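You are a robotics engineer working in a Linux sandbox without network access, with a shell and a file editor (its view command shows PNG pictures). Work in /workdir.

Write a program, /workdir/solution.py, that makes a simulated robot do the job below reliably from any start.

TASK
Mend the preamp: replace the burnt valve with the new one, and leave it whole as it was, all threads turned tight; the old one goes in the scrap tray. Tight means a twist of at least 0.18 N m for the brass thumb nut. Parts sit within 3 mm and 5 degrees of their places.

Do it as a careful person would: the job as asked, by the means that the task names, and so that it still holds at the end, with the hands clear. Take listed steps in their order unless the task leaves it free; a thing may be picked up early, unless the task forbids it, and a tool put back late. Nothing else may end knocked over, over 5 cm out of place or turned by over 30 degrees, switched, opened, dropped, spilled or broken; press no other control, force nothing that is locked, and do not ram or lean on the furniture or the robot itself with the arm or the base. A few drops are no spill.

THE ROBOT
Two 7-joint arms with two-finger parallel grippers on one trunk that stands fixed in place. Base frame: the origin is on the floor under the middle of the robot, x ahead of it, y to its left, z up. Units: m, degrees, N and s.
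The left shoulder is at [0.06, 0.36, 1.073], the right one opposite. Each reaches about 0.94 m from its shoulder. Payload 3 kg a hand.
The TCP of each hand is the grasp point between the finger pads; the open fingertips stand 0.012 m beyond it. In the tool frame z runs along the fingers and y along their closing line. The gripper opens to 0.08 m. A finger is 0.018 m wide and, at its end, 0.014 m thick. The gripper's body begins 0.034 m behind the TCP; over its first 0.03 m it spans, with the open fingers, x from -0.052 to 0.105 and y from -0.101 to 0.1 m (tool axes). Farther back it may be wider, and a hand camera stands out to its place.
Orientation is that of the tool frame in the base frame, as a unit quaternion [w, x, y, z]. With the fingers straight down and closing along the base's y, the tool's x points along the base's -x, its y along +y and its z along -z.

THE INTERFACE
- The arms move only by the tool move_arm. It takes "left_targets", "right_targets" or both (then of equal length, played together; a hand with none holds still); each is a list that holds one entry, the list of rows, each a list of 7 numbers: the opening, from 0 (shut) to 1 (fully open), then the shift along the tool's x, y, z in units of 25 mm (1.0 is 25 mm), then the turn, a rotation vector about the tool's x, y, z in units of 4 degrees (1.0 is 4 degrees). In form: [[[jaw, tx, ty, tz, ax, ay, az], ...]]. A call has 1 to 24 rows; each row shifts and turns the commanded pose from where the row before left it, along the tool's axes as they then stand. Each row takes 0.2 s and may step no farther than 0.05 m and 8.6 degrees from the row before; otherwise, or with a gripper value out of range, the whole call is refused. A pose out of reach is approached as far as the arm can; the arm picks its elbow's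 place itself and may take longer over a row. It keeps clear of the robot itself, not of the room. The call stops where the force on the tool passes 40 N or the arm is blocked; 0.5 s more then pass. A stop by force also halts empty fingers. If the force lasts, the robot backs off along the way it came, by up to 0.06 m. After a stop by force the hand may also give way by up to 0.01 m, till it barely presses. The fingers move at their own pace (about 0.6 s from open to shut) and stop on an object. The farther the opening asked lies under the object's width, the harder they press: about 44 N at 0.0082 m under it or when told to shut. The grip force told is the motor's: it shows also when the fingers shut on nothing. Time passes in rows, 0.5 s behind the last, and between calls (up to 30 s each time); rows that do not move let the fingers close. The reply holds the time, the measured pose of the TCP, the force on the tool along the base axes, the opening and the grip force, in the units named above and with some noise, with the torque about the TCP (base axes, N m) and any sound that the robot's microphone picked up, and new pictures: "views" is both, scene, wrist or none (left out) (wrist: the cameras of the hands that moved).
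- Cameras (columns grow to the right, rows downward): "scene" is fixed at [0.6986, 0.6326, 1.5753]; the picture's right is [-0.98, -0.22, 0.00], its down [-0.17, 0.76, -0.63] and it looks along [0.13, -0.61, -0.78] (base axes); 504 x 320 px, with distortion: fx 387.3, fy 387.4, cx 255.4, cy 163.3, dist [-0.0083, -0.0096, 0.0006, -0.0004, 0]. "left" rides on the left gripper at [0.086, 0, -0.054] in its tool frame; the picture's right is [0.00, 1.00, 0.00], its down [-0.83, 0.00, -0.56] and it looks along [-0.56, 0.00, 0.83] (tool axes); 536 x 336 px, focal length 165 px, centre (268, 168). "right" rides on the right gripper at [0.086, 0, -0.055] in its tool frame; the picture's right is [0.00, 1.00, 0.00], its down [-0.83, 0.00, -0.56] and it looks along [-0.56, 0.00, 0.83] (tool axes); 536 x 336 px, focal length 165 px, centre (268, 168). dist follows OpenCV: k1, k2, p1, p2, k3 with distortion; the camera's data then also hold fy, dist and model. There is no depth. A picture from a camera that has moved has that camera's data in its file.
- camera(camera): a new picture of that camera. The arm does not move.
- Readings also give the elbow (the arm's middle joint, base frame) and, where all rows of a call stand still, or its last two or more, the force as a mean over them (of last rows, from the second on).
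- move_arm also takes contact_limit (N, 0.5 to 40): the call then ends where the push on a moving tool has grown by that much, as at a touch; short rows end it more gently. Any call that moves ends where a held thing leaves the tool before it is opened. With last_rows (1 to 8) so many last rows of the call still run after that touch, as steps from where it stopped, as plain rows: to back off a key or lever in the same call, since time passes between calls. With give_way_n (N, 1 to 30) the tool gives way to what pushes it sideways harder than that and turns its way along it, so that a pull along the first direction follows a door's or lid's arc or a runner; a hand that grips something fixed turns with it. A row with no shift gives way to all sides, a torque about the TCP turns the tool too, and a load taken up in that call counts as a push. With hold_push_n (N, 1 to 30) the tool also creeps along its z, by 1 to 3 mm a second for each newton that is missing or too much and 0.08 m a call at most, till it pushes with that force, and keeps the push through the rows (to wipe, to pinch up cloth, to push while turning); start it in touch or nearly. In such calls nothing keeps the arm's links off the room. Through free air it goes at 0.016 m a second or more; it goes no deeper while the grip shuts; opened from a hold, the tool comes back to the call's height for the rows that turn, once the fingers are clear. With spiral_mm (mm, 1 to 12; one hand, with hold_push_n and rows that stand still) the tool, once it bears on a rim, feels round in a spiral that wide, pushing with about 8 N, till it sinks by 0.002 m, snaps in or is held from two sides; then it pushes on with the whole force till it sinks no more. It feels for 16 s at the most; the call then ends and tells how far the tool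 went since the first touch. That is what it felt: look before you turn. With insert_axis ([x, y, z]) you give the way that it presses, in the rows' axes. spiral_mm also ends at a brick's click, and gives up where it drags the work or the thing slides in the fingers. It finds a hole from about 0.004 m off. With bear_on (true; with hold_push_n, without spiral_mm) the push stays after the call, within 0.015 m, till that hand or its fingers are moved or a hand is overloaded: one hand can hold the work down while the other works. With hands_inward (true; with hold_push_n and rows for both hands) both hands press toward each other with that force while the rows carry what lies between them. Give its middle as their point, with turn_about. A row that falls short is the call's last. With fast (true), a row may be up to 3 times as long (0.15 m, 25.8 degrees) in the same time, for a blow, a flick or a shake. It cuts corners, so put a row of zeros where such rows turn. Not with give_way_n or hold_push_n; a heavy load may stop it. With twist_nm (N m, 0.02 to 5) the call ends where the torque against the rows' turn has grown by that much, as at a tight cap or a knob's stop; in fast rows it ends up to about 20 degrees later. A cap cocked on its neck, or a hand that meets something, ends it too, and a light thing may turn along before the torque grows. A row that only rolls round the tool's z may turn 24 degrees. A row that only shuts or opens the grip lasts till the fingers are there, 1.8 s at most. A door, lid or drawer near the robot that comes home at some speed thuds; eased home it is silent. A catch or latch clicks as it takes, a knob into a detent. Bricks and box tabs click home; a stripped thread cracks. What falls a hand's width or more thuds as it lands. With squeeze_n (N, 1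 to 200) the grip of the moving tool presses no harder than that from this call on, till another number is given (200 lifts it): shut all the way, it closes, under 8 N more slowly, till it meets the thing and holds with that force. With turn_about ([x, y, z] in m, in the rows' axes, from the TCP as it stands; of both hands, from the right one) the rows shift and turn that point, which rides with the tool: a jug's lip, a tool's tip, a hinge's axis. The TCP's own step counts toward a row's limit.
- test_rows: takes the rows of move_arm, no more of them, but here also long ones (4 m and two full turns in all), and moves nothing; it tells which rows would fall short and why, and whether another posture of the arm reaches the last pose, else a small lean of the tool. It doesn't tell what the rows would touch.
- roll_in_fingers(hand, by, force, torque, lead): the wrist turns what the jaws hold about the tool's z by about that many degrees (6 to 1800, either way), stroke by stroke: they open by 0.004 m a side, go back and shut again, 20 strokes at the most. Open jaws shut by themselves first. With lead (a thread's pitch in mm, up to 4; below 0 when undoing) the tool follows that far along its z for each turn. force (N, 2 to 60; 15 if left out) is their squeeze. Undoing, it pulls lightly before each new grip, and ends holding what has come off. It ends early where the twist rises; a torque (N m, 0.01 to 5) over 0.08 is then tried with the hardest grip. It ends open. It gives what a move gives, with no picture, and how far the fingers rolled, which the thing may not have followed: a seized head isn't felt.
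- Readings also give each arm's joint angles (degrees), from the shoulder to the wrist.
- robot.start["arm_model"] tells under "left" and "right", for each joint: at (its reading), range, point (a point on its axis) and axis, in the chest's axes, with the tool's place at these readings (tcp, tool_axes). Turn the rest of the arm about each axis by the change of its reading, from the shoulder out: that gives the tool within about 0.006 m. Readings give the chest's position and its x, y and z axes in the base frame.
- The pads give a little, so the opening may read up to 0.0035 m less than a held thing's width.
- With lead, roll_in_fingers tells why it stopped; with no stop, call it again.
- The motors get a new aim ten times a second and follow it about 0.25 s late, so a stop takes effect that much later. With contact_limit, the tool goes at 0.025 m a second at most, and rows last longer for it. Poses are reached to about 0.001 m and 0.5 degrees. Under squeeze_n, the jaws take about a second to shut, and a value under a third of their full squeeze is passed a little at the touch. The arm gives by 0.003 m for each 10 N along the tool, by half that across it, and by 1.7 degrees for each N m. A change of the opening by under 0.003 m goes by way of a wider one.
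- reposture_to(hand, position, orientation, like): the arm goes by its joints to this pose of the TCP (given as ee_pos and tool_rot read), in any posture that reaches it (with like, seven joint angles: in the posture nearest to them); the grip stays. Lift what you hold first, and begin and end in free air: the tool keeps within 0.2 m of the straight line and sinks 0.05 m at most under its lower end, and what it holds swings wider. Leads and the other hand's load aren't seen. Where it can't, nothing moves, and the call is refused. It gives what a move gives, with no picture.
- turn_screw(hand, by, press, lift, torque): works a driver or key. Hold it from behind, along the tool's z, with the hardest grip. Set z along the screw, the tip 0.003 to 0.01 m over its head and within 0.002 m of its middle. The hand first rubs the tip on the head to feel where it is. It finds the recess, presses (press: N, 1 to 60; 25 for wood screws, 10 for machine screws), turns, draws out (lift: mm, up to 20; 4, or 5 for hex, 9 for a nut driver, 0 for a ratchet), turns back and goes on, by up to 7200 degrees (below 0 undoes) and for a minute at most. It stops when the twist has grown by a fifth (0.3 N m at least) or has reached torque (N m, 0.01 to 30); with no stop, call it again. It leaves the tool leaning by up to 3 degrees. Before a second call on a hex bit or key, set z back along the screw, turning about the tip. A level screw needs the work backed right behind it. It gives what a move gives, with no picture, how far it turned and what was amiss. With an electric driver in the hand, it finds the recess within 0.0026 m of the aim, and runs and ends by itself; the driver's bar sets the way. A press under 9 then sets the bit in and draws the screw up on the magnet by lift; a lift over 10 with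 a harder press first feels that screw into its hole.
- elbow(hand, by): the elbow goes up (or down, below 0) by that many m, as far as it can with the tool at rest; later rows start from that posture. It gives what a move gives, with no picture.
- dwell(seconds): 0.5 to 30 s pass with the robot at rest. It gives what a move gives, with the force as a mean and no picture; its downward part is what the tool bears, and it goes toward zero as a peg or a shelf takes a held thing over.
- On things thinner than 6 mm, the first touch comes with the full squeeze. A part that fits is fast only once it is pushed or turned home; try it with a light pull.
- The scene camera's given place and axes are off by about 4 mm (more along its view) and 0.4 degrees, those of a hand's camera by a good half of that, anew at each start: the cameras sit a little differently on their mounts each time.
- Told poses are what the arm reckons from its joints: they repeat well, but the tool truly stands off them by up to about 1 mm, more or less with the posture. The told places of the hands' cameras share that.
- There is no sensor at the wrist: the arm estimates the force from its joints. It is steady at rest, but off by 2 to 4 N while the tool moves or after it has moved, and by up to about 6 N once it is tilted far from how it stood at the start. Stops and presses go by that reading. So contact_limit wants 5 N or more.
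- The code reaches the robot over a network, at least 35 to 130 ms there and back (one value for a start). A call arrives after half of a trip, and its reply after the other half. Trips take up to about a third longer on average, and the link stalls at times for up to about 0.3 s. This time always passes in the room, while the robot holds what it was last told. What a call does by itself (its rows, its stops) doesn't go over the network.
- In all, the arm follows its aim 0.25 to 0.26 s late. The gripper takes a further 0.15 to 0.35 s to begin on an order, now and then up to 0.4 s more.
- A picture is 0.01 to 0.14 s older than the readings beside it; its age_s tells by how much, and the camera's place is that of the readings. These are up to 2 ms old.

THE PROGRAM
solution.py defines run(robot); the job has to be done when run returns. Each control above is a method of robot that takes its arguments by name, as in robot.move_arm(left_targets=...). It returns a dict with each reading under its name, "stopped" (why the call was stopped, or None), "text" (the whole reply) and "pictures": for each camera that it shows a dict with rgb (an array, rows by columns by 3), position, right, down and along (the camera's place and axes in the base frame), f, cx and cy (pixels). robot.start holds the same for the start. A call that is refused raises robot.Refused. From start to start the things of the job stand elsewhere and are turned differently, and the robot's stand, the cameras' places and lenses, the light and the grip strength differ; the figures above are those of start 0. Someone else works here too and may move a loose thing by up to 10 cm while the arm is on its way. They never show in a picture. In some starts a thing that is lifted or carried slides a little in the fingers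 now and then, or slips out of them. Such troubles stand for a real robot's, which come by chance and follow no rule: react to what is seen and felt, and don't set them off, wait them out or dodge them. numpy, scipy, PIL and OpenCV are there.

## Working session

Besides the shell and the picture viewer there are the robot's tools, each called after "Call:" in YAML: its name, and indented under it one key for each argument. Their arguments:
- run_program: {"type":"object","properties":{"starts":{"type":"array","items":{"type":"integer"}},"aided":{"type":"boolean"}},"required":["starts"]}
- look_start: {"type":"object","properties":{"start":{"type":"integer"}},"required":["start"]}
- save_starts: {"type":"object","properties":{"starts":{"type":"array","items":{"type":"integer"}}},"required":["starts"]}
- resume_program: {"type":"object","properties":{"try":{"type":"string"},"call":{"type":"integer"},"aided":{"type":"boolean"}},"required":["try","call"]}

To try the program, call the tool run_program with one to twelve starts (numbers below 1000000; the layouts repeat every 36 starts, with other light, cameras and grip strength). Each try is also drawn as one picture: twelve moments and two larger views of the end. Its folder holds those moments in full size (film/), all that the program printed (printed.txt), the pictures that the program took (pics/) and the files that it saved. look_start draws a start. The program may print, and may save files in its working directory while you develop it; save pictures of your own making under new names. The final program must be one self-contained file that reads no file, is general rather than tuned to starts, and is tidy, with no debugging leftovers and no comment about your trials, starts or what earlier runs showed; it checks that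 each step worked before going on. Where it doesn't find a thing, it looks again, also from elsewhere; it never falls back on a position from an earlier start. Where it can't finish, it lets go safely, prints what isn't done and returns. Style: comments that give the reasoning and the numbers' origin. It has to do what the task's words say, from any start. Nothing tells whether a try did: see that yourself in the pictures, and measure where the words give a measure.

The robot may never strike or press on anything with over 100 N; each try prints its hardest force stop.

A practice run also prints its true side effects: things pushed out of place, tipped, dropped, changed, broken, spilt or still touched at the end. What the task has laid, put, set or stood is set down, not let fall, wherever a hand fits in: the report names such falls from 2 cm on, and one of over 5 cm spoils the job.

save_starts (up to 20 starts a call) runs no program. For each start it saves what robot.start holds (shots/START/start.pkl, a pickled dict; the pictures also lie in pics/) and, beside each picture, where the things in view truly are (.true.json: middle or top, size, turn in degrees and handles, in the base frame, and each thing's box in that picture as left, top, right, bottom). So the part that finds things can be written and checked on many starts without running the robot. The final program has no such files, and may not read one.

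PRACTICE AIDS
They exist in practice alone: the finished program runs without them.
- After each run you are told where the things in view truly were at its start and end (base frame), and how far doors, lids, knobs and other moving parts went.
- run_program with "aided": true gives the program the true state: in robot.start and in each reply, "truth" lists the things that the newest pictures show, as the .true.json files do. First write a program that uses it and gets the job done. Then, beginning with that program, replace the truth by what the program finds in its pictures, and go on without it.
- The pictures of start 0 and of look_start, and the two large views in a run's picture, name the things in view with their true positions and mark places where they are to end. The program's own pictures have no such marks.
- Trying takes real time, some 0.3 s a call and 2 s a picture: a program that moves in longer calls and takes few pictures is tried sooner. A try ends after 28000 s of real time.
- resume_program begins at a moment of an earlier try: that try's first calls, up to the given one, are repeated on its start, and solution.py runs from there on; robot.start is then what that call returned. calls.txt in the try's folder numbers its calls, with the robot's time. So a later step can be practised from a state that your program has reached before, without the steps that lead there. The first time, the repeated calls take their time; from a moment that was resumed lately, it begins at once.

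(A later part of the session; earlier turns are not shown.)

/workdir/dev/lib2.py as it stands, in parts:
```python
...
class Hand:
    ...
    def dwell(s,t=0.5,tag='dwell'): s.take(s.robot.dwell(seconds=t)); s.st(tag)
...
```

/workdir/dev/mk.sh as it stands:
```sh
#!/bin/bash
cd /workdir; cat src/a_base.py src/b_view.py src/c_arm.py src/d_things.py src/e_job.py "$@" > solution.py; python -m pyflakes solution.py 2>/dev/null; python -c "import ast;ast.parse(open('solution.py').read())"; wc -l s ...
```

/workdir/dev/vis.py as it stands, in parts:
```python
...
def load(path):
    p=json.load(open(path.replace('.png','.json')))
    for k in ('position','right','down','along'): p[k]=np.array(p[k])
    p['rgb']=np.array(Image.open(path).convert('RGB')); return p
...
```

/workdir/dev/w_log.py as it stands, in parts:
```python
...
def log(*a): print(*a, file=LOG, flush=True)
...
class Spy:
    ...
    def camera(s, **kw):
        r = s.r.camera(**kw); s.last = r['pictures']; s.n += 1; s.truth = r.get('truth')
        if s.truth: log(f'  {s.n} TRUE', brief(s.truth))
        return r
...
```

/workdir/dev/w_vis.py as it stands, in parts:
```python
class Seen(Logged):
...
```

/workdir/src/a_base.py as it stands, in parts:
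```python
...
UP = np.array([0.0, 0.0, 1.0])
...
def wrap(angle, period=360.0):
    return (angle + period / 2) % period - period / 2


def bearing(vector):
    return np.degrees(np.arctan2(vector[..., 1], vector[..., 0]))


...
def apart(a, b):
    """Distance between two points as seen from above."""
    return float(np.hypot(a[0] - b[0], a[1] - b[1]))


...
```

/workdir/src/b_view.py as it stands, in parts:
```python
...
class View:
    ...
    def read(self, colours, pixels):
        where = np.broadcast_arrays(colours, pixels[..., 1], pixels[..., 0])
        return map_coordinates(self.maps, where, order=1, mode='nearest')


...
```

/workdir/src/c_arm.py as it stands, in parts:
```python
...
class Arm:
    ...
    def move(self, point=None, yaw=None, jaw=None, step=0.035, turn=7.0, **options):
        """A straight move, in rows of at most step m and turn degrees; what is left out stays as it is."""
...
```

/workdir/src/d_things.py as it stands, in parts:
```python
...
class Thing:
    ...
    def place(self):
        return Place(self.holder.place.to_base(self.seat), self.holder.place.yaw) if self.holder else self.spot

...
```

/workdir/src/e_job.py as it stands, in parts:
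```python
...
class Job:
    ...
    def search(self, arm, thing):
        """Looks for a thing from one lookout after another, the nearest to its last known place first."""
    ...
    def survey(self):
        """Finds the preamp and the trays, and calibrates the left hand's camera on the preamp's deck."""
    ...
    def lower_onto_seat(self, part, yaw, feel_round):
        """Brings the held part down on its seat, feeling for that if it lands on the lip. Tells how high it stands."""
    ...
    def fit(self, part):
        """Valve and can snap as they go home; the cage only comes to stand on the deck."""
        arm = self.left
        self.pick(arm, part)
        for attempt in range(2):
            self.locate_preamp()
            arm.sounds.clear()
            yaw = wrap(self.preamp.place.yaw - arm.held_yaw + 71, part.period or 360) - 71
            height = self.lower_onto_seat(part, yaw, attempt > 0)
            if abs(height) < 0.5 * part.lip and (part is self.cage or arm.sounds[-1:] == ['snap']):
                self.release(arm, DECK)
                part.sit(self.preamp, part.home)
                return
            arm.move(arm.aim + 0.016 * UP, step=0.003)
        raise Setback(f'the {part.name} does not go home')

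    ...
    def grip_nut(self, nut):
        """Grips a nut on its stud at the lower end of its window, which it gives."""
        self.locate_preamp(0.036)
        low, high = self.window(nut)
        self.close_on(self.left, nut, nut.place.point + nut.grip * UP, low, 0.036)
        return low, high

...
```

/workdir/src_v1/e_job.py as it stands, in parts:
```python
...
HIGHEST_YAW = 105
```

```bash
cd /workdir; cat > dev/sum.py <<'E'
import sys,re,glob
for d in sorted(glob.glob(f'/workdir/runs/{sys.argv[1]}*')):
    L=open(d+'/log.txt').read().split('\n'); print(d.split('/')[-1])
    if 's' in sys.argv[2]:
        o=[]
        for l in L:
            m=re.match(r'\s+(\d+) (SEE|glance) (.*?) (None|\(array.*, ([\w.()]+)\)) ?(err\[(.*)\] dy(\S+))? ?cpu(\S+)',l)
            if m: o.append(f"{m[3].split()[-1][:3]}{'!' if m[2]=='glance' else ''}:"+('NONE' if m[4]=='None' else re.sub(r'[^\d.]|np.float64','',m[5].replace('np.float64',''))[1:]+'('+','.join((m[7] or '').split())+')'))
        print('  ',' '.join(o))
    if 't' in sys.argv[2]:
        o=[]
        for l in L:
            if l.startswith('== screw'): o.append('\n  ')
            m=re.search(r"twist_nm': ([\d.]+)}.* y(\S+) g(\S+)/(\d+) .* Tz(\S+) (stopped in row (\d+))?",l)
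            if m: o.append(f"{m[1][1:]}:{float(m[2]):.0f}/{float(m[3])*1000:.1f}/{m[5]}{'*' if m[6] else ''}")
        print('  ',m and m[4] or '',' '.join(o))
    if 'f' in sys.argv[2]:
        for i,l in enumerate(L):
            if 'hold_push_n' in l:
                z=lambda x:re.search(r'\[\s*(\S+)\s+(\S+)\s+([\d.]+)\s*\] y',x).groups()
                a,b=z(L[i-1]),z(l); print(f"   {l.split()[0]} push{re.search(r'push_n.: (\d+)',l)[1]}{' SPIRAL' if 'spiral' in l else ''} z{a[2]}->{b[2]} dxy{1000*(float(b[0])-float(a[0])):.1f},{1000*(float(b[1])-float(a[1])):.1f} {'snap' if 'snap' in l+L[i-1] else ''}",end=' |')
        print()
E
python dev/sum.py 026 stf
```

```text
026_start14
   pre:.84(1.4,-0.2) tra:.51(1.8,0.2) tra:.0(1.8,-0.8) pre:.69(1.7,-0.5) pre:.95(-0.1,1.3) pre:.96(-0.8,1.4) pre:.96(0.6,0.7) pre!:NONE cag!:NONE pre:.94(-0.6,1.3) cag!:NONE pre:.0(-0.2,1.2) val:.95(-2.3,-0.2) tra:.74(1.,0.1) nut!:NONE tra:.75(0.,0.9) nut!:NONE nut!:NONE can!:NONE tra:.79(-0.1,0.7) cag!:NONE pre:.96(-0.6,1.4) tra!:NONE can:.98(0.6,1.6) cag!:NONE pre:.97(-0.6,1.2) pre!:NONE cag:.92(0.6,1.1) pre:.75(-0.9,1.4) nut:.0(0.3,1.3) pre:.96(-0.5,1.5) nut:.0(0.1,1.4) pre:.95(-1.,0.4)
    
   .35:-101/24.8/-0.27 .35:-101/24.5/-0.27 .35:-101/23.1/-0.35 .35:-101/24.5/-0.17 .35:-100/23.1/0.0 .35:-64/23.3/-0.12* .55:-101/24.0/-0.25 .55:-100/24.1/-0.21 .55:-101/24.2/-0.19 .55:-100/24.2/-0.31 
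   .35:80/24.6/-0.25 .35:79/24.4/-0.21 .35:79/23.1/-0.26 .35:79/24.6/-0.31 .35:79/24.3/-0.16 .35:80/23.1/-0.12 .35:79/24.3/-0.41 .35:92/24.1/-0.11* .55:80/24.8/0.06 .55:79/24.8/0.05 .55:80/24.8/0.17 .55:80/24.8/0.09
   185 push13 SPIRAL z0.8154->0.8059 dxy0.0,-0.8 snap |   201 push8 z0.8069->0.8069 dxy0.0,0.0 snap |   218 push6 z0.8163->0.8162 dxy-0.1,0.0  |   235 push5 z0.8005->0.8005 dxy0.0,0.0  |   311 push5 z0.8027->0.8027 dxy0.0,0.0  |
026_start33
   pre:.82(0.1,-1.3) tra:.6(-0.3,-1.4) tra:.75(-0.6,-4.) pre:.89(0.8,-0.5) pre:.95(-0.5,0.6) pre:.96(-0.5,-1.3) tra!:NONE pre:.96(-0.9,0.1) pre!:NONE cag!:NONE pre:.97(-0.9,0.2) cag!:NONE pre:.0(-1.2,-0.1) val:.0(-0.2,0.6) tra:.73(15.9,-4.2) tra:.75(12.5,-3.4) nut!:NONE can!:NONE tra:.79(-0.7,0.2) nut!:NONE can!:NONE tra:.75(-0.4,0.3) cag!:NONE pre:.94(-0.9,-0.1) cag!:NONE pre:.93(-1.2,0.1) can:.98(0.4,0.2) pre:.97(-1.1,-0.3) pre!:NONE cag:.84(0.7,-0.4) tra!:NONE pre:.75(-1.3,0.2) nut!:NONE nut:.0(0.3,0.3) tra!:NONE pre:.96(-0.8,-0.) tra!:NONE nut:.94(-0.3,-0.9) tra!:NONE pre:.95(-0.4,-0.5)
    
   .35:-104/24.4/0.17 .35:-105/23.3/0.21 .35:-104/24.4/0.09 .35:-104/24.4/0.23 .35:-84/23.3/0.27* .55:-85/23.3/0.24* .55:-104/24.8/0.32 .55:-104/24.8/0.17 .55:-104/24.8/0.48 
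   .35:76/24.1/0.14 .35:76/24.8/0.23 .35:76/22.9/0.14 .35:76/24.1/0.13 .35:76/24.4/0.2 .35:76/22.9/0.27 .35:76/24.1/0.09 .35:76/24.8/0.23 .35:82/22.9/0.12* .55:77/23.3/0.57 .55:77/22.9/0.41 .55:77/22.9/0.34 .55:77/22.9/0.33
   180 push13 z0.8125->0.8085 dxy-0.3,0.1  |   188 push13 SPIRAL z0.8167->0.8068 dxy0.2,-0.1 snap |   204 push8 z0.8067->0.8066 dxy0.1,0.0 snap |   220 push6 z0.8143->0.8143 dxy0.1,-0.2  |   237 push5 z0.8012->0.8012 dxy-0.1,0.0  |   309 push5 SPIRAL z0.8066->0.8031 dxy-0.2,1.0  |
026_start50
   pre:.97(-0.7,0.6) tra:.65(-0.7,2.2) tra:.96(3.3,-0.6) pre:.78(-1.9,-0.9) pre:.97(0.8,0.2) pre:.97(0.2,0.6) pre:.96(-0.1,0.6) pre!:NONE cag!:NONE pre:.94(-0.4,0.4) cag!:NONE pre:.97(-0.2,0.6) val:.88(2.7,-3.1) tra:.72(4.1,-2.5) nut!:NONE nut!:NONE can!:NONE tra:.79(-0.3,1.) cag!:NONE pre:.94(-0.4,0.7) tra!:NONE can:.0(0.5,0.6) cag!:NONE pre:.99(0.1,0.6) pre!:NONE cag:.86(1.,0.8) pre:.71(0.1,0.9) nut:.0(1.6,0.7) pre:.96(-0.3,0.3) nut:.97(1.,1.4) pre:.96(0.1,0.5)
    
   .35:-100/23.0/0.05 .35:-100/24.6/-0.14 .35:-100/24.6/-0.09 .35:-67/23.0/-0.09* .55:-75/23.0/-0.1* .55:-80/23.4/0.18* .55:-100/24.6/0.32 .55:-100/24.6/0.18 
   .35:82/23.0/0.05 .35:82/24.6/0.13 .35:81/23.0/-0.06 .35:82/24.6/0.01 .35:81/23.0/0.13 .35:81/24.6/0.01 .35:82/23.0/0.17 .35:81/24.6/0.11 .35:82/23.0/0.27 .35:81/24.6/0.17 .35:81/23.0/0.02 .35:82/24.6/0.29 .35:81/23.0/0.02 .35:82/24.6/0.29 .35:81/23.0/0.2 .35:82/24.6/0.24 .35:81/23.0/0.13 .35:81/24.6/0.28 .35:81/23.0/0.15 .35:81/24.6/0.29 .35:81/23.0/0.28 .35:82/24.6/-0.15* .55:81/23.0/0.16 .55:82/24.6/0.33 .55:81/23.0/0.42 .55:82/23.7/0.26
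   180 push13 SPIRAL z0.8175->0.8065 dxy-2.2,-1.7 snap |   196 push8 SPIRAL z0.8173->0.8064 dxy-1.2,-0.7 snap |   213 push6 SPIRAL z0.833->0.8198 dxy-3.7,0.8  |   230 push5 SPIRAL z0.8071->0.8031 dxy-0.2,-1.3  |   298 push5 SPIRAL z0.8064->0.8025 dxy-1.4,1.5  |
```

```bash
cd /workdir; python - <<'E'
s=open('/workdir/src/e_job.py').read()
s=s.replace('''            yaw = wrap(self.preamp.place.yaw - arm.held_yaw + 71, part.period or 360) - 71
            height = self.lower_onto_seat(part, yaw, attempt > 0)''','''            yaw = self.preamp.place.yaw - arm.held_yaw
            height = self.lower_onto_seat(part, yaw if abs(yaw) < HIGHEST_YAW else wrap(yaw, 180), attempt > 0)''')
open('/workdir/src/e_job.py','w').write(s)
E
cat > dev/x5.py <<'E'


def run(robot):
    job = Seen(robot); a = job.left; job.survey(); nut = job.nuts[0]
    def ny():
        job.spy.camera(camera='scene'); t = min([t for t in job.spy.truth if 'nut' in t['name']], key=lambda t: apart(t['centre'], a.position)); return t['yaw']
    def still():
        r = robot.dwell(seconds=0.6); a.read(r); return a.torque
    def hy(): return bearing(a.axes[:, 1]) - 90
    low, high = job.grip_nut(nut)
    print('grip', robot.dwell(seconds=.5)['left_gripper_force'], 'nut', ny(), 'T', still(), still(), still())
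    o = []
    for y in np.arange(low + 2, low + 31, 2):
        a.move(yaw=y); t0 = a.torque; o.append(f'{y - low:.0f}:{t0:.2f}/{still():.2f}/{a.gap * 1000:.1f}/{wrap(hy() - y):.2f}')
    print('undo', *o, 'nut', ny())
    a.move(yaw=high); print('nut', ny(), still()); a.move(jaw=.031); print('open', still()); a.move(jaw=0); print('shut', still())
    for k in range(3):
        o = []
        for y in np.arange(high - 4, low - 1, -4):
            a.move(yaw=y); o.append(f'{high - y:.0f}:{still():.2f}/{a.gap * 1000:.1f}/{wrap(hy() - y):.2f}')
        a.move(jaw=.031); print('tighten', *o, 'open', still(), 'nut', ny()); a.move(yaw=high); t = still(); a.move(jaw=0); print('shut', t, still(), a.gap)
    a.move(jaw=.036); a.move(a.aim + .1 * UP)
E
dev/mk.sh dev/w_log.py dev/w_vis.py dev/x5.py
```

```text
983 solution.py
```

Call:
run_program:
  starts: [50,18]
  aided: true

```text
start 50: the program ran to its end; ended at 191 s after 175 calls; force stops 0; side effects: none; picture: runs/027_start50/film.png
truly, at the start (base frame, m): preamp middle [0.81, 0.103, 0.777], turned -70.0 degrees; valve cage middle [0.771, 0.11, 0.811], turned -70.0 degrees; new valve middle [0.799, 0.343, 0.75], turned -73.0 degrees; valve shield can middle [0.771, 0.11, 0.807], turned -70.0 degrees; brass thumb nut middle [0.749, 0.172, 0.787], turned -70.0 degrees; brass thumb nut middle [0.794, 0.048, 0.787], turned -70.0 degrees; scrap tray top [0.8, -0.132, 0.724], turned -82.0 degrees; preamp level knob middle [0.761, -0.003, 0.747], turned to 83.0 degrees (shut 0.0, open 300.0); preamp bass knob middle [0.746, 0.04, 0.747], turned to 65.0 degrees (shut 0.0, open 300.0); scrap tray middle [0.8, -0.132, 0.734], turned -82.0 degrees
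truly, at the end (base frame, m): preamp middle [0.811, 0.103, 0.777], turned -70.0 degrees; valve cage middle [0.772, 0.111, 0.811], turned -70.0 degrees; new valve middle [0.799, 0.343, 0.75], turned -73.0 degrees; valve shield can middle [0.772, 0.111, 0.807], turned -70.0 degrees; brass thumb nut middle [0.75, 0.173, 0.787], turned -110.0 degrees; brass thumb nut middle [0.794, 0.048, 0.787], turned -70.0 degrees; scrap tray top [0.8, -0.132, 0.724], turned -82.0 degrees; preamp gain knob middle [0.731, 0.083, 0.747], turned to 47.0 degrees (shut 0.0, open 300.0); preamp bass knob middle [0.746, 0.04, 0.747], turned to 65.0 degrees (shut 0.0, open 300.0); preamp level knob middle [0.761, -0.002, 0.747], turned to 83.0 degrees (shut 0.0, open 300.0); spare valve tray middle [0.799, 0.343, 0.729], turned -73.0 degrees; scrap tray middle [0.8, -0.132, 0.734], turned -82.0 degrees
truly, parts that move: preamp level knob turns from 0 (shut) to 300 (open) degrees: 83 at the start, 83 to 83 on the way, 83 at the end; preamp bass knob turns from 0 (shut) to 300 (open) degrees: 65 at the start, 65 to 65 on the way, 65 at the end; preamp gain knob turns from 0 (shut) to 300 (open) degrees: 47 at the start, 47 to 47 on the way, 47 at the end
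grip 42.0 nut -71.0 T -0.06 -0.05 -0.06
undo 2:-0.04/0.03/23.0/0.05 4:0.05/0.04/23.0/-0.25 6:-0.05/-0.01/23.0/0.10 8:-0.11/-0.04/23.0/0.13 10:0.07/0.08/23.0/-0.09 12:0.04/0.04/23.0/0.02 14:0.04/0.08/23.0/-0.04 16:-0.01/0.01/23.0/-0.01 18:-0.08/-0.11/23.0/-0.06 20:-0.11/-0.07/23.0/0.05 22:-0.07/-0.05/23.0/0.09 24:0.06/0.08/23.0/0.05 26:0.00/0.00/23.0/-0.08 28:-0.08/-0.04/23.0/-0.26 30:0.00/0.00/23.0/-0.23 nut -47.0
nut -17.0 -0.01
open 0.06
shut 0.03
tighten 4:0.00/23.0/0.03 8:0.14/23.0/0.07 12:-0.19/23.0/-0.03 16:-0.18/23.0/0.03 20:-0.02/23.0/0.33 24:0.04/23.0/-0.03 28:0.03/23.0/0.09 32:0.04/23.0/0.15 36:0.08/23.0/0.30 40:0.03/23.0/0.30 44:-0.09/23.0/0.15 48:0.08/23.0/0.18 52:0.12/23.0/0.29 56:0.16/23.0/0.24 60:0.14/23.0/0.26 open 0.14 nut -77.0
shut 0.03 0.0 0.0243
tighten 4:-0.02/24.0/0.03 8:-0.01/23.4/0.02 12:0.20/23.0/0.12 16:0.18/23.0/0.28 20:-0.03/23.0/0.23 24:0.00/23.0/0.07 28:0.00/23.0/0.25 32:0.06/23.0/0.31 36:0.11/23.0/0.37 40:0.21/23.0/0.63 44:0.13/23.0/0.56 48:0.29/23.4/0.83 52:0.33/23.7/0.62 56:0.25/24.0/0.81 60:0.18/24.3/0.42 open -0.06 nut -108.0
shut -0.07 -0.19 0.023
tighten 4:0.39/23.0/0.75 8:0.06/23.4/0.69 12:0.03/24.0/0.38 16:0.05/24.3/0.38 20:0.02/24.6/0.59 24:0.03/24.6/0.32 28:-0.04/24.6/0.09 32:-0.01/24.3/-0.10 36:-0.20/24.0/0.05 40:-0.06/23.7/0.05 44:-0.26/23.0/-0.09 48:0.07/23.0/0.35 52:0.18/23.4/0.62 56:0.30/23.7/0.56 60:0.35/24.0/0.67 open 0.08 nut -111.0
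shut -0.1 -0.49 0.023

start 18: the program ran to its end; ended at 193 s after 176 calls; force stops 0; side effects: none; picture: runs/027_start18/film.png
truly, at the start (base frame, m): preamp middle [0.789, 0.104, 0.777], turned -94.0 degrees; valve cage middle [0.756, 0.126, 0.811], turned -94.0 degrees; new valve middle [0.815, 0.328, 0.75], turned -72.0 degrees; valve shield can middle [0.756, 0.126, 0.807], turned -94.0 degrees; brass thumb nut middle [0.761, 0.192, 0.787], turned -94.0 degrees; brass thumb nut middle [0.751, 0.061, 0.787], turned -94.0 degrees; scrap tray top [0.827, -0.161, 0.724], turned -81.0 degrees; preamp level knob middle [0.701, 0.028, 0.747], turned to 83.0 degrees (shut 0.0, open 300.0); preamp bass knob middle [0.704, 0.073, 0.747], turned to 65.0 degrees (shut 0.0, open 300.0); preamp gain knob middle [0.707, 0.117, 0.747], turned to 47.0 degrees (shut 0.0, open 300.0); scrap tray middle [0.827, -0.161, 0.734], turned -81.0 degrees
truly, at the end (base frame, m): preamp middle [0.789, 0.104, 0.777], turned -94.0 degrees; valve cage middle [0.756, 0.126, 0.811], turned -94.0 degrees; new valve middle [0.815, 0.328, 0.75], turned -72.0 degrees; valve shield can middle [0.756, 0.126, 0.807], turned -94.0 degrees; brass thumb nut middle [0.761, 0.192, 0.787], turned -131.0 degrees; brass thumb nut middle [0.751, 0.061, 0.787], turned -94.0 degrees; scrap tray top [0.827, -0.161, 0.724], turned -81.0 degrees; preamp gain knob middle [0.707, 0.117, 0.747], turned to 47.0 degrees (shut 0.0, open 300.0); preamp bass knob middle [0.704, 0.073, 0.747], turned to 65.0 degrees (shut 0.0, open 300.0); spare valve tray middle [0.815, 0.328, 0.729], turned -72.0 degrees; preamp level knob middle [0.701, 0.028, 0.747], turned to 83.0 degrees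 (shut 0.0, open 300.0); scrap tray middle [0.827, -0.161, 0.734], turned -81.0 degrees
truly, parts that move: preamp level knob turns from 0 (shut) to 300 (open) degrees: 83 at the start, 83 to 83 on the way, 83 at the end; preamp bass knob turns from 0 (shut) to 300 (open) degrees: 65 at the start, 65 to 65 on the way, 65 at the end; preamp gain knob turns from 0 (shut) to 300 (open) degrees: 47 at the start, 47 to 47 on the way, 47 at the end
grip 35.1 nut -95.0 T 0.08 0.08 0.07
undo 2:-0.02/-0.04/23.6/0.15 4:0.01/-0.03/23.3/0.10 6:-0.02/-0.05/23.2/-0.15 8:-0.07/-0.05/23.2/-0.25 10:-0.04/-0.06/23.2/0.01 12:-0.15/-0.12/23.2/-0.18 14:-0.10/-0.10/23.2/-0.11 16:-0.17/-0.17/23.2/-0.24 18:-0.06/-0.06/23.2/-0.01 20:0.03/0.04/23.2/0.03 22:0.04/0.03/23.2/-0.09 24:-0.04/-0.03/23.2/-0.14 26:-0.01/-0.01/23.2/-0.03 28:0.00/0.00/23.2/-0.00 30:0.07/0.09/23.2/-0.14 nut -71.0
nut -41.0 -0.11
open -0.07
shut -0.04
tighten 4:-0.08/23.2/0.17 8:0.06/23.2/-0.02 12:-0.04/23.2/0.13 16:0.02/23.2/-0.03 20:0.06/23.2/-0.00 24:0.10/23.2/-0.06 28:-0.03/23.2/0.05 32:-0.05/23.2/-0.17 36:-0.01/23.2/-0.23 40:0.03/23.2/0.19 44:-0.05/23.2/0.09 48:-0.01/23.2/0.23 52:-0.04/23.2/0.17 56:-0.06/23.2/0.25 60:-0.03/23.2/-0.05 open -0.01 nut -101.0
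shut -0.12 -0.13 0.0245
tighten 4:-0.16/24.3/0.17 8:-0.17/23.9/-0.02 12:-0.20/23.4/-0.11 16:0.00/23.2/0.14 20:0.11/23.2/-0.00 24:0.05/23.1/0.27 28:0.07/23.2/0.05 32:0.10/23.2/0.16 36:0.01/23.2/0.34 40:0.05/23.3/0.35 44:0.21/23.4/0.43 48:0.22/23.6/0.81 52:0.06/24.2/0.42 56:0.16/24.5/0.25 60:0.14/24.8/0.56 open 0.03 nut -129.0
shut -0.1 0.19 0.0233
tighten 4:0.05/23.6/0.43 8:0.12/24.1/0.23 12:0.10/24.5/0.54 16:0.26/24.8/0.30 20:0.17/24.8/0.32 24:0.11/24.8/-0.06 28:-0.09/24.6/-0.11 32:-0.21/24.3/-0.00 36:-0.36/23.9/0.09 40:0.00/23.3/-0.29 44:0.16/23.2/0.18 48:0.21/23.4/0.65 52:0.24/23.8/0.68 56:0.23/24.2/0.51 60:0.14/24.6/0.46 open -0.05 nut -131.0
shut 0.09 0.2 0.0231
```

```bash
cd /workdir; cat dev/kin.py; python - <<'E'
import pickle
s=pickle.load(open('/workdir/shots/14/start.pkl','rb'))
m=s['arm_model']['left']
print({k:v for k,v in m.items() if k!='joints'})
for j in m['joints']: print(j)
E
grep -n "joint" runs/022_start3/printed.txt | head; cat runs/022_start3/printed.txt | head -12; cat dev/geo.py | head -40
```

```text
import numpy as np,pickle
from scipy.spatial.transform import Rotation as Rot
S=pickle.load(open('/workdir/shots/0/start.pkl','rb'))
def fk(side,q,M=S['arm_model']):
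    m=M[side]; R=np.eye(3); t=np.array([0,0,1.073]); ax=[];pt=[]
    for i in range(7):
        a=np.array(m['axis'][i]);a=a/np.linalg.norm(a); p=np.array(m['point'][i])
        ax.append(R@a); pt.append(R@p+t)
        Ri=Rot.from_rotvec(a*np.radians(q[i]-m['at'][i])).as_matrix()
        t=t+R@(p-Ri@p); R=R@Ri
    P=R@np.array(m['tcp'])+t; Rt=R@np.array(m['tool_axes']).T
    J=np.array([np.r_[np.cross(a,P-p),a] for a,p in zip(ax,pt)]).T
    return P,Rt,J,pt
def ik(side,p,R,q0,it=60):
    q=np.array(q0,float); rg=np.array(S['arm_model'][side]['range'])
    for _ in range(it):
        P,Rt,J,_p=fk(side,q); e=np.r_[p-P,0.2*Rot.from_matrix(R@Rt.T).as_rotvec()]; J=J*np.array([1,1,1,.2,.2,.2])[:,None]
        if np.linalg.norm(e)<1e-5: break
        dq=np.degrees(J.T@np.linalg.solve(J@J.T+1e-5*np.eye(6),e)); dq*=min(1,15/abs(dq).max())
        q=np.clip(q+dq,rg[:,0]+3,rg[:,1]-3)
    return q,np.linalg.norm(e),np.linalg.svd(J)[1][-1]
{'at': [-1.63, -7.8, -0.12, 121.69, -0.02, 66.15, -1.74], 'range': [[-164.0, 164.0], [-99.0, 99.0], [-164.0, 164.0], [6.0, 174.0], [-164.0, 164.0], [-33.0, 179.0], [-209.0, 119.0]], 'point': [[0.06, 0.36, 0.0], [0.06, 0.36, 0.0], [0.0171, 0.3588, 0.3131], [0.0988, 0.3613, 0.3243], [0.4832, 0.373, 0.2442], [0.4832, 0.373, 0.2442], [0.571, 0.3756, 0.1372]], 'axis': [[0.0, 0.0, -1.0], [-0.0284, 0.9996, 0.0], [0.1357, 0.0039, -0.9907], [-0.0305, 0.9995, -0.0003], [-0.9139, -0.0277, 0.4049], [-0.0303, 0.9995, 0.0001], [0.0006, -0.0001, 1.0]], 'slides': [False, False, False, False, False, False, False], 'tcp': [0.571, 0.3756, 0.0372], 'tool_axes': [[-1.0, 0.0, 0.0006], [0.0, 1.0, 0.0001], [-0.0006, 0.0001, -1.0]]}
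start -59.0 -81 0.0232 -0.08
stop True hand -106 nut -82.0 0.0232 -0.08 []
  open -82.0 -0.14
  shut -82.0 0.0248 -0.12
stop True hand -111 nut -87.0 0.0232 -0.12 []
  open -87.0 -0.07
  shut -87.0 0.0245 -0.07
stop True hand -113 nut -90.0 0.0232 -0.1 []
  open -90.0 -0.19
  shut -90.0 0.0245 0.04
stop True hand -116 nut -92.0 0.0232 0.09 []
  open -92.0 0.01
import numpy as np,pickle,json
from scipy.spatial.transform import Rotation as Rot
from lib import *
def boxpts(lo,hi,d=0.003):
    ax=[np.linspace(l,h,max(2,int(np.ceil((h-l)/d))+1)) for l,h in zip(lo,hi)]
    G=np.stack(np.meshgrid(*ax,indexing='ij'),-1)
    m=np.ones(G.shape[:3],bool); m[1:-1,1:-1,1:-1]=False
    return G[m]
def tool(gap):
    body=boxpts([-.02,-.103,-.125],[.02,.103,-.034]); body[:,0]*=np.interp(-body[:,2],[.034,.06,.10],[.9,1.15,1.6])
    box=boxpts([-.052,-.021,-.087],[-.029,.021,-.045])
    cam=boxpts([.064,-.021,-.09],[.106,.021,-.038])
    f=boxpts([-1,0,-.034],[1,1,.012],1)
    G=np.array([[x*np.interp(-z,[.007,.034],[.009,.0105]),gap/2+y*np.interp(-z,[.007,.025],[.0148,.027]),z] for x in np.linspace(-1,1,9) for y in np.linspace(0,1,9) for z in np.arange(-.034,.0121,.002)])
    fing=np.r_[G,G*[1,-1,1]]
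    return dict(body=body,box=box,cam=cam,fing=fing)
# environment in a frame centred on the valve socket: x right, y back, z base
ENV=dict(cage=([-.027,-.026,.776],[.027,.026,.846]),flange=([-.082,-.014,.776],[.082,.014,.779]),
 chassis=([-.105,-.042,.72],[.145,.108,.776]),knobs=([0,-.058,.736],[.115,-.04,.758]),
 trafo=([.066,.052,.776],[.136,.099,.834]),bulge=([.075,.046,.776],[.127,.099,.827]),cap=([-.086,.064,.776],[-.058,.092,.822]),table=([-1,-1,0],[1,1,.72]))
def sdf(P,lo,hi):
    lo=np.array(lo);hi=np.array(hi); q=np.abs(P-(lo+hi)/2)-(hi-lo)/2
def leanR(az,lean,camup):
    # az: horizontal direction in which the fingers point (deg, in the frame's x,y)
    R=Rz(az)@Ry(-lean)@DOWN
    return R@Rz(180) if camup else R
def clear(T,p,R,env=ENV,skip=()):
    best=(9,None)
    for a,P in T.items():
        W=P@R.T+p
        for b,(lo,hi) in env.items():
            if (a,b) in skip: continue
            d=sdf(W,lo,hi).min()
            if d<best[0]: best=(d,a+'/'+b)
    return bestTraceback (most recent call last):
  File "<stdin>", line 5, in <module>
KeyError: 'joints'
```

```bash
cd /workdir; ls; wc -l src/*; cat dev/mk.sh; cat src/a_base.py src/c_arm.py
```

```text
dev
m0.png
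m1.png
m2.png
pics
runs
shots
solution.py
src
src_v1
start0
tr.py
v.png
v2.png
   59 src/a_base.py
  182 src/b_view.py
  117 src/c_arm.py
  115 src/d_things.py
  423 src/e_job.py
    4 src/f_run.py
  900 total
#!/bin/bash
cd /workdir; cat src/a_base.py src/b_view.py src/c_arm.py src/d_things.py src/e_job.py "$@" > solution.py; python -m pyflakes solution.py 2>/dev/null; python -c "import ast;ast.parse(open('solution.py').read())"; wc -l solution.py
import cv2
import numpy as np
from scipy.ndimage import map_coordinates
from scipy.optimize import least_squares
from scipy.spatial.transform import Rotation

UP = np.array([0.0, 0.0, 1.0])
TABLE = 0.72
DECK = 0.776
STUD = 0.066
THREAD = 2160
HIGHEST_YAW = 109
IN_RING = (0, 0, 0.005)


def spin(yaw):
    """Rotation about the vertical by yaw degrees."""
    c, s = np.cos(np.radians(yaw)), np.sin(np.radians(yaw))
    return np.array([[c, -s, 0.0], [s, c, 0.0], [0.0, 0.0, 1.0]])


def wrap(angle, period=360.0):
    return (angle + period / 2) % period - period / 2


def bearing(vector):
    return np.degrees(np.arctan2(vector[..., 1], vector[..., 0]))


def at_height(point, z):
    return np.array([point[0], point[1], z])


def apart(a, b):
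    """Distance between two points as seen from above."""
    return float(np.hypot(a[0] - b[0], a[1] - b[1]))


def table_grid(step):
    """Points on the table, from its front edge to the leaflet and the tools at its back."""
    x, y = np.meshgrid(np.arange(0.56, 0.95, step), np.arange(-0.48, 0.68, step))
    return np.stack([x.ravel(), y.ravel(), np.full(x.size, TABLE)], 1)


class Place:
    """Where a thing stands: the middle of its foot and its yaw. Its own x points to its back, its y to its left."""

    def __init__(self, point, yaw=0.0):
        self.point, self.yaw = np.array(point, float), float(yaw)

    def to_base(self, local):
        return np.asarray(local, float) @ spin(self.yaw).T + self.point

    def to_local(self, points):
        return (np.asarray(points, float) - self.point) @ spin(self.yaw)

    def nudged(self, change):
        """This place shifted along x and y (mm) and turned (degrees)."""
        return Place(self.point + [change[0] / 1000, change[1] / 1000, 0], self.yaw + change[2])


# ---------------------------------------------------------------- The arms ----

class Setback(Exception):
    """A step did not work; it can be tried again."""


def tool_axes(yaw, lean):
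    """Fingers down, the hand's camera looking along yaw; lean swings the fingertips that way too."""
    return spin(yaw) @ Rotation.from_euler('y', -lean, degrees=True).as_matrix() @ np.diag([-1.0, 1.0, -1.0])


def plate(x0, x1, y0, y1, z):
    """A level rectangle as points, close enough together that no stud or wall slips between them unseen."""
    xs, ys = (np.linspace(a, b, int(abs(b - a) / 0.012) + 2) for a, b in ((x0, x1), (y0, y1)))
    return np.array([(x, y, z) for x in xs for y in ys])


class Arm:
    """One arm. Rows are steps from the pose last commanded, so that pose (the aim) is kept beside the measured one."""

    def __init__(self, robot, side, rest):
        self.robot, self.side, self.rest = robot, side, np.array(rest)
        self.shoulder = np.array([0.06, 0.36 if side == 'left' else -0.36, 1.073])
        self.mount_error = np.zeros(6)
        self.held, self.held_yaw, self.dropped = None, 0.0, None
        self.yaw, self.lean, self.sounds = 0.0, 0.0, []
        self.read(robot.start)
        self.jaw = min(self.gap, 0.08)
        self.adopt_measured()

    def read(self, reply):
        w, x, y, z = reply[self.side + '_tool_rot']
        self.position, self.axes = np.array(reply[self.side + '_ee_pos']), Rotation.from_quat([x, y, z, w]).as_matrix()
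        self.gap, self.torque = reply[self.side + '_finger_gap'], reply[self.side + '_torque'][2]
        self.stopped = reply.get('stopped') or ''
        self.sounds += [sound for sound in ('pop', 'snap', 'crash') if sound in str(reply.get('heard'))]

    def adopt_measured(self):
        self.aim, self.aim_axes = self.position.copy(), self.axes
        self.yaw += wrap(bearing(self.axes[:, 1]) - 90 - self.yaw)

    def reaches(self, point, yaw):
        """The wrist lies 0.21 m behind the TCP and, by the arm's model, gets 0.79 m from the shoulder."""
        return np.linalg.norm(point - 0.21 * tool_axes(yaw, self.lean)[:, 2] - self.shoulder) < 0.79

    def underside(self, jaw):
        """Points on the underside of the hand and of its load, from the TCP, with the hand at yaw 0."""
        hand = [plate(-0.02, 0.02, -0.103, 0.103, -0.034),  # The bar on which the fingers run.
                plate(-0.052, -0.029, -0.021, 0.021, -0.045),  # The housing behind it.
                plate(0.064, 0.106, -0.021, 0.021, -0.038)]  # The camera.
        for side in (1, -1):
            hand += [plate(-0.009, 0.009, side * jaw / 2, side * (jaw / 2 + 0.015), 0.012),
                     plate(-0.011, 0.011, side * jaw / 2, side * (jaw / 2 + 0.027), -0.007)]
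        points = [np.vstack(hand) @ tool_axes(0, self.lean).T]
        if self.held:
            # Counted 5 mm short, so that the pose in which it stands on its foot is a free one.
            points += [plate(*block[:4], 0.005 - self.held.grip) @ spin(self.held_yaw).T for block in self.held.blocks]
        return np.vstack(points)

    def row_to(self, jaw, point, yaw):
        """The row that takes the aim to this pose. A tilt too large for one row is left for the next ones."""
        turn = np.degrees(Rotation.from_matrix(self.aim_axes.T @ tool_axes(yaw, self.lean)).as_rotvec())
        if np.hypot(*turn[:2]) > 1e-6:
            turn *= min(1.0, 8.5 / np.linalg.norm(turn))
        shift = self.aim_axes.T @ (point - self.aim)
        self.aim_axes = self.aim_axes @ Rotation.from_rotvec(np.radians(turn)).as_matrix()
        self.jaw, self.aim, self.yaw = jaw, np.array(point), yaw
        return np.round([jaw / 0.08, *shift / 0.025, *turn / 4], 9).tolist()

    def play(self, way, **options):
        """Goes through (jaw, point, yaw) waypoints, a row each. Tells whether a stop ended that early."""
        for first in range(0, len(way), 24):
            start, rows = self.aim, [self.row_to(*waypoint) for waypoint in way[first:first + 24]]
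            try:
                self.read(self.robot.move_arm(**{self.side + '_targets': [rows]}, **options))
            except self.robot.Refused as refusal:
                self.adopt_measured()
                raise Setback(f'a move was refused: {refusal}')
            fell_short = np.linalg.norm(self.position - self.aim) > 0.008 or \
                Rotation.from_matrix(self.axes.T @ self.aim_axes).magnitude() > np.radians(3)
            # After a touch the robot keeps its aim on the line of the rows; after other stops it takes the true pose.
            if "on the row's line" in self.stopped:
                course = self.aim - start
                self.aim = start + course * ((self.position - start) @ course) / (course @ course + 1e-12)
            elif self.stopped or fell_short or 'hold_push_n' in options:
                self.adopt_measured()
            if self.held and (self.gap < self.held.width - 0.008 or 'left the tool' in self.stopped):
                self.held, self.dropped = None, self.held
                raise Setback(f'the {self.dropped.name} slipped out of the fingers')
            if self.stopped:
                return True
        return False

    def move(self, point=None, yaw=None, jaw=None, step=0.035, turn=7.0, **options):
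        """A straight move, in rows of at most step m and turn degrees; what is left out stays as it is."""
        point = self.aim if point is None else np.asarray(point, float)
        yaw, jaw = self.yaw if yaw is None else yaw, self.jaw if jaw is None else jaw
        tilt = np.degrees(Rotation.from_matrix(self.aim_axes.T @ tool_axes(self.yaw, self.lean)).magnitude())
        rows = max(np.linalg.norm(point - self.aim) / step, (abs(yaw - self.yaw) + tilt) / turn)
        shares = np.linspace(0, 1, max(1, int(np.ceil(rows - 1e-3))) + 1)[1:]
        return self.play([(jaw, self.aim + s * (point - self.aim), self.yaw + s * (yaw - self.yaw)) for s in shares],
                         **options)

    def touch_down(self, lowest):
        """Sinks at 10 mm a second till it touches; 5 N is the least that the force estimate can tell."""
        return self.move(at_height(self.aim, lowest), step=0.002, contact_limit=5)

    def press(self, force, **options):
        self.play([(self.jaw, self.aim, self.yaw)] * 2, hold_push_n=force, **options)

    def look(self):
        picture = self.robot.camera(camera=self.side)['pictures'][self.side]
        view = View(picture, picture['rgb'].shape[0], self.mount_error)
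        view.last_row = view.project(self.position + self.axes @ [0.011, 0, 0.014])[1]
        return view
```

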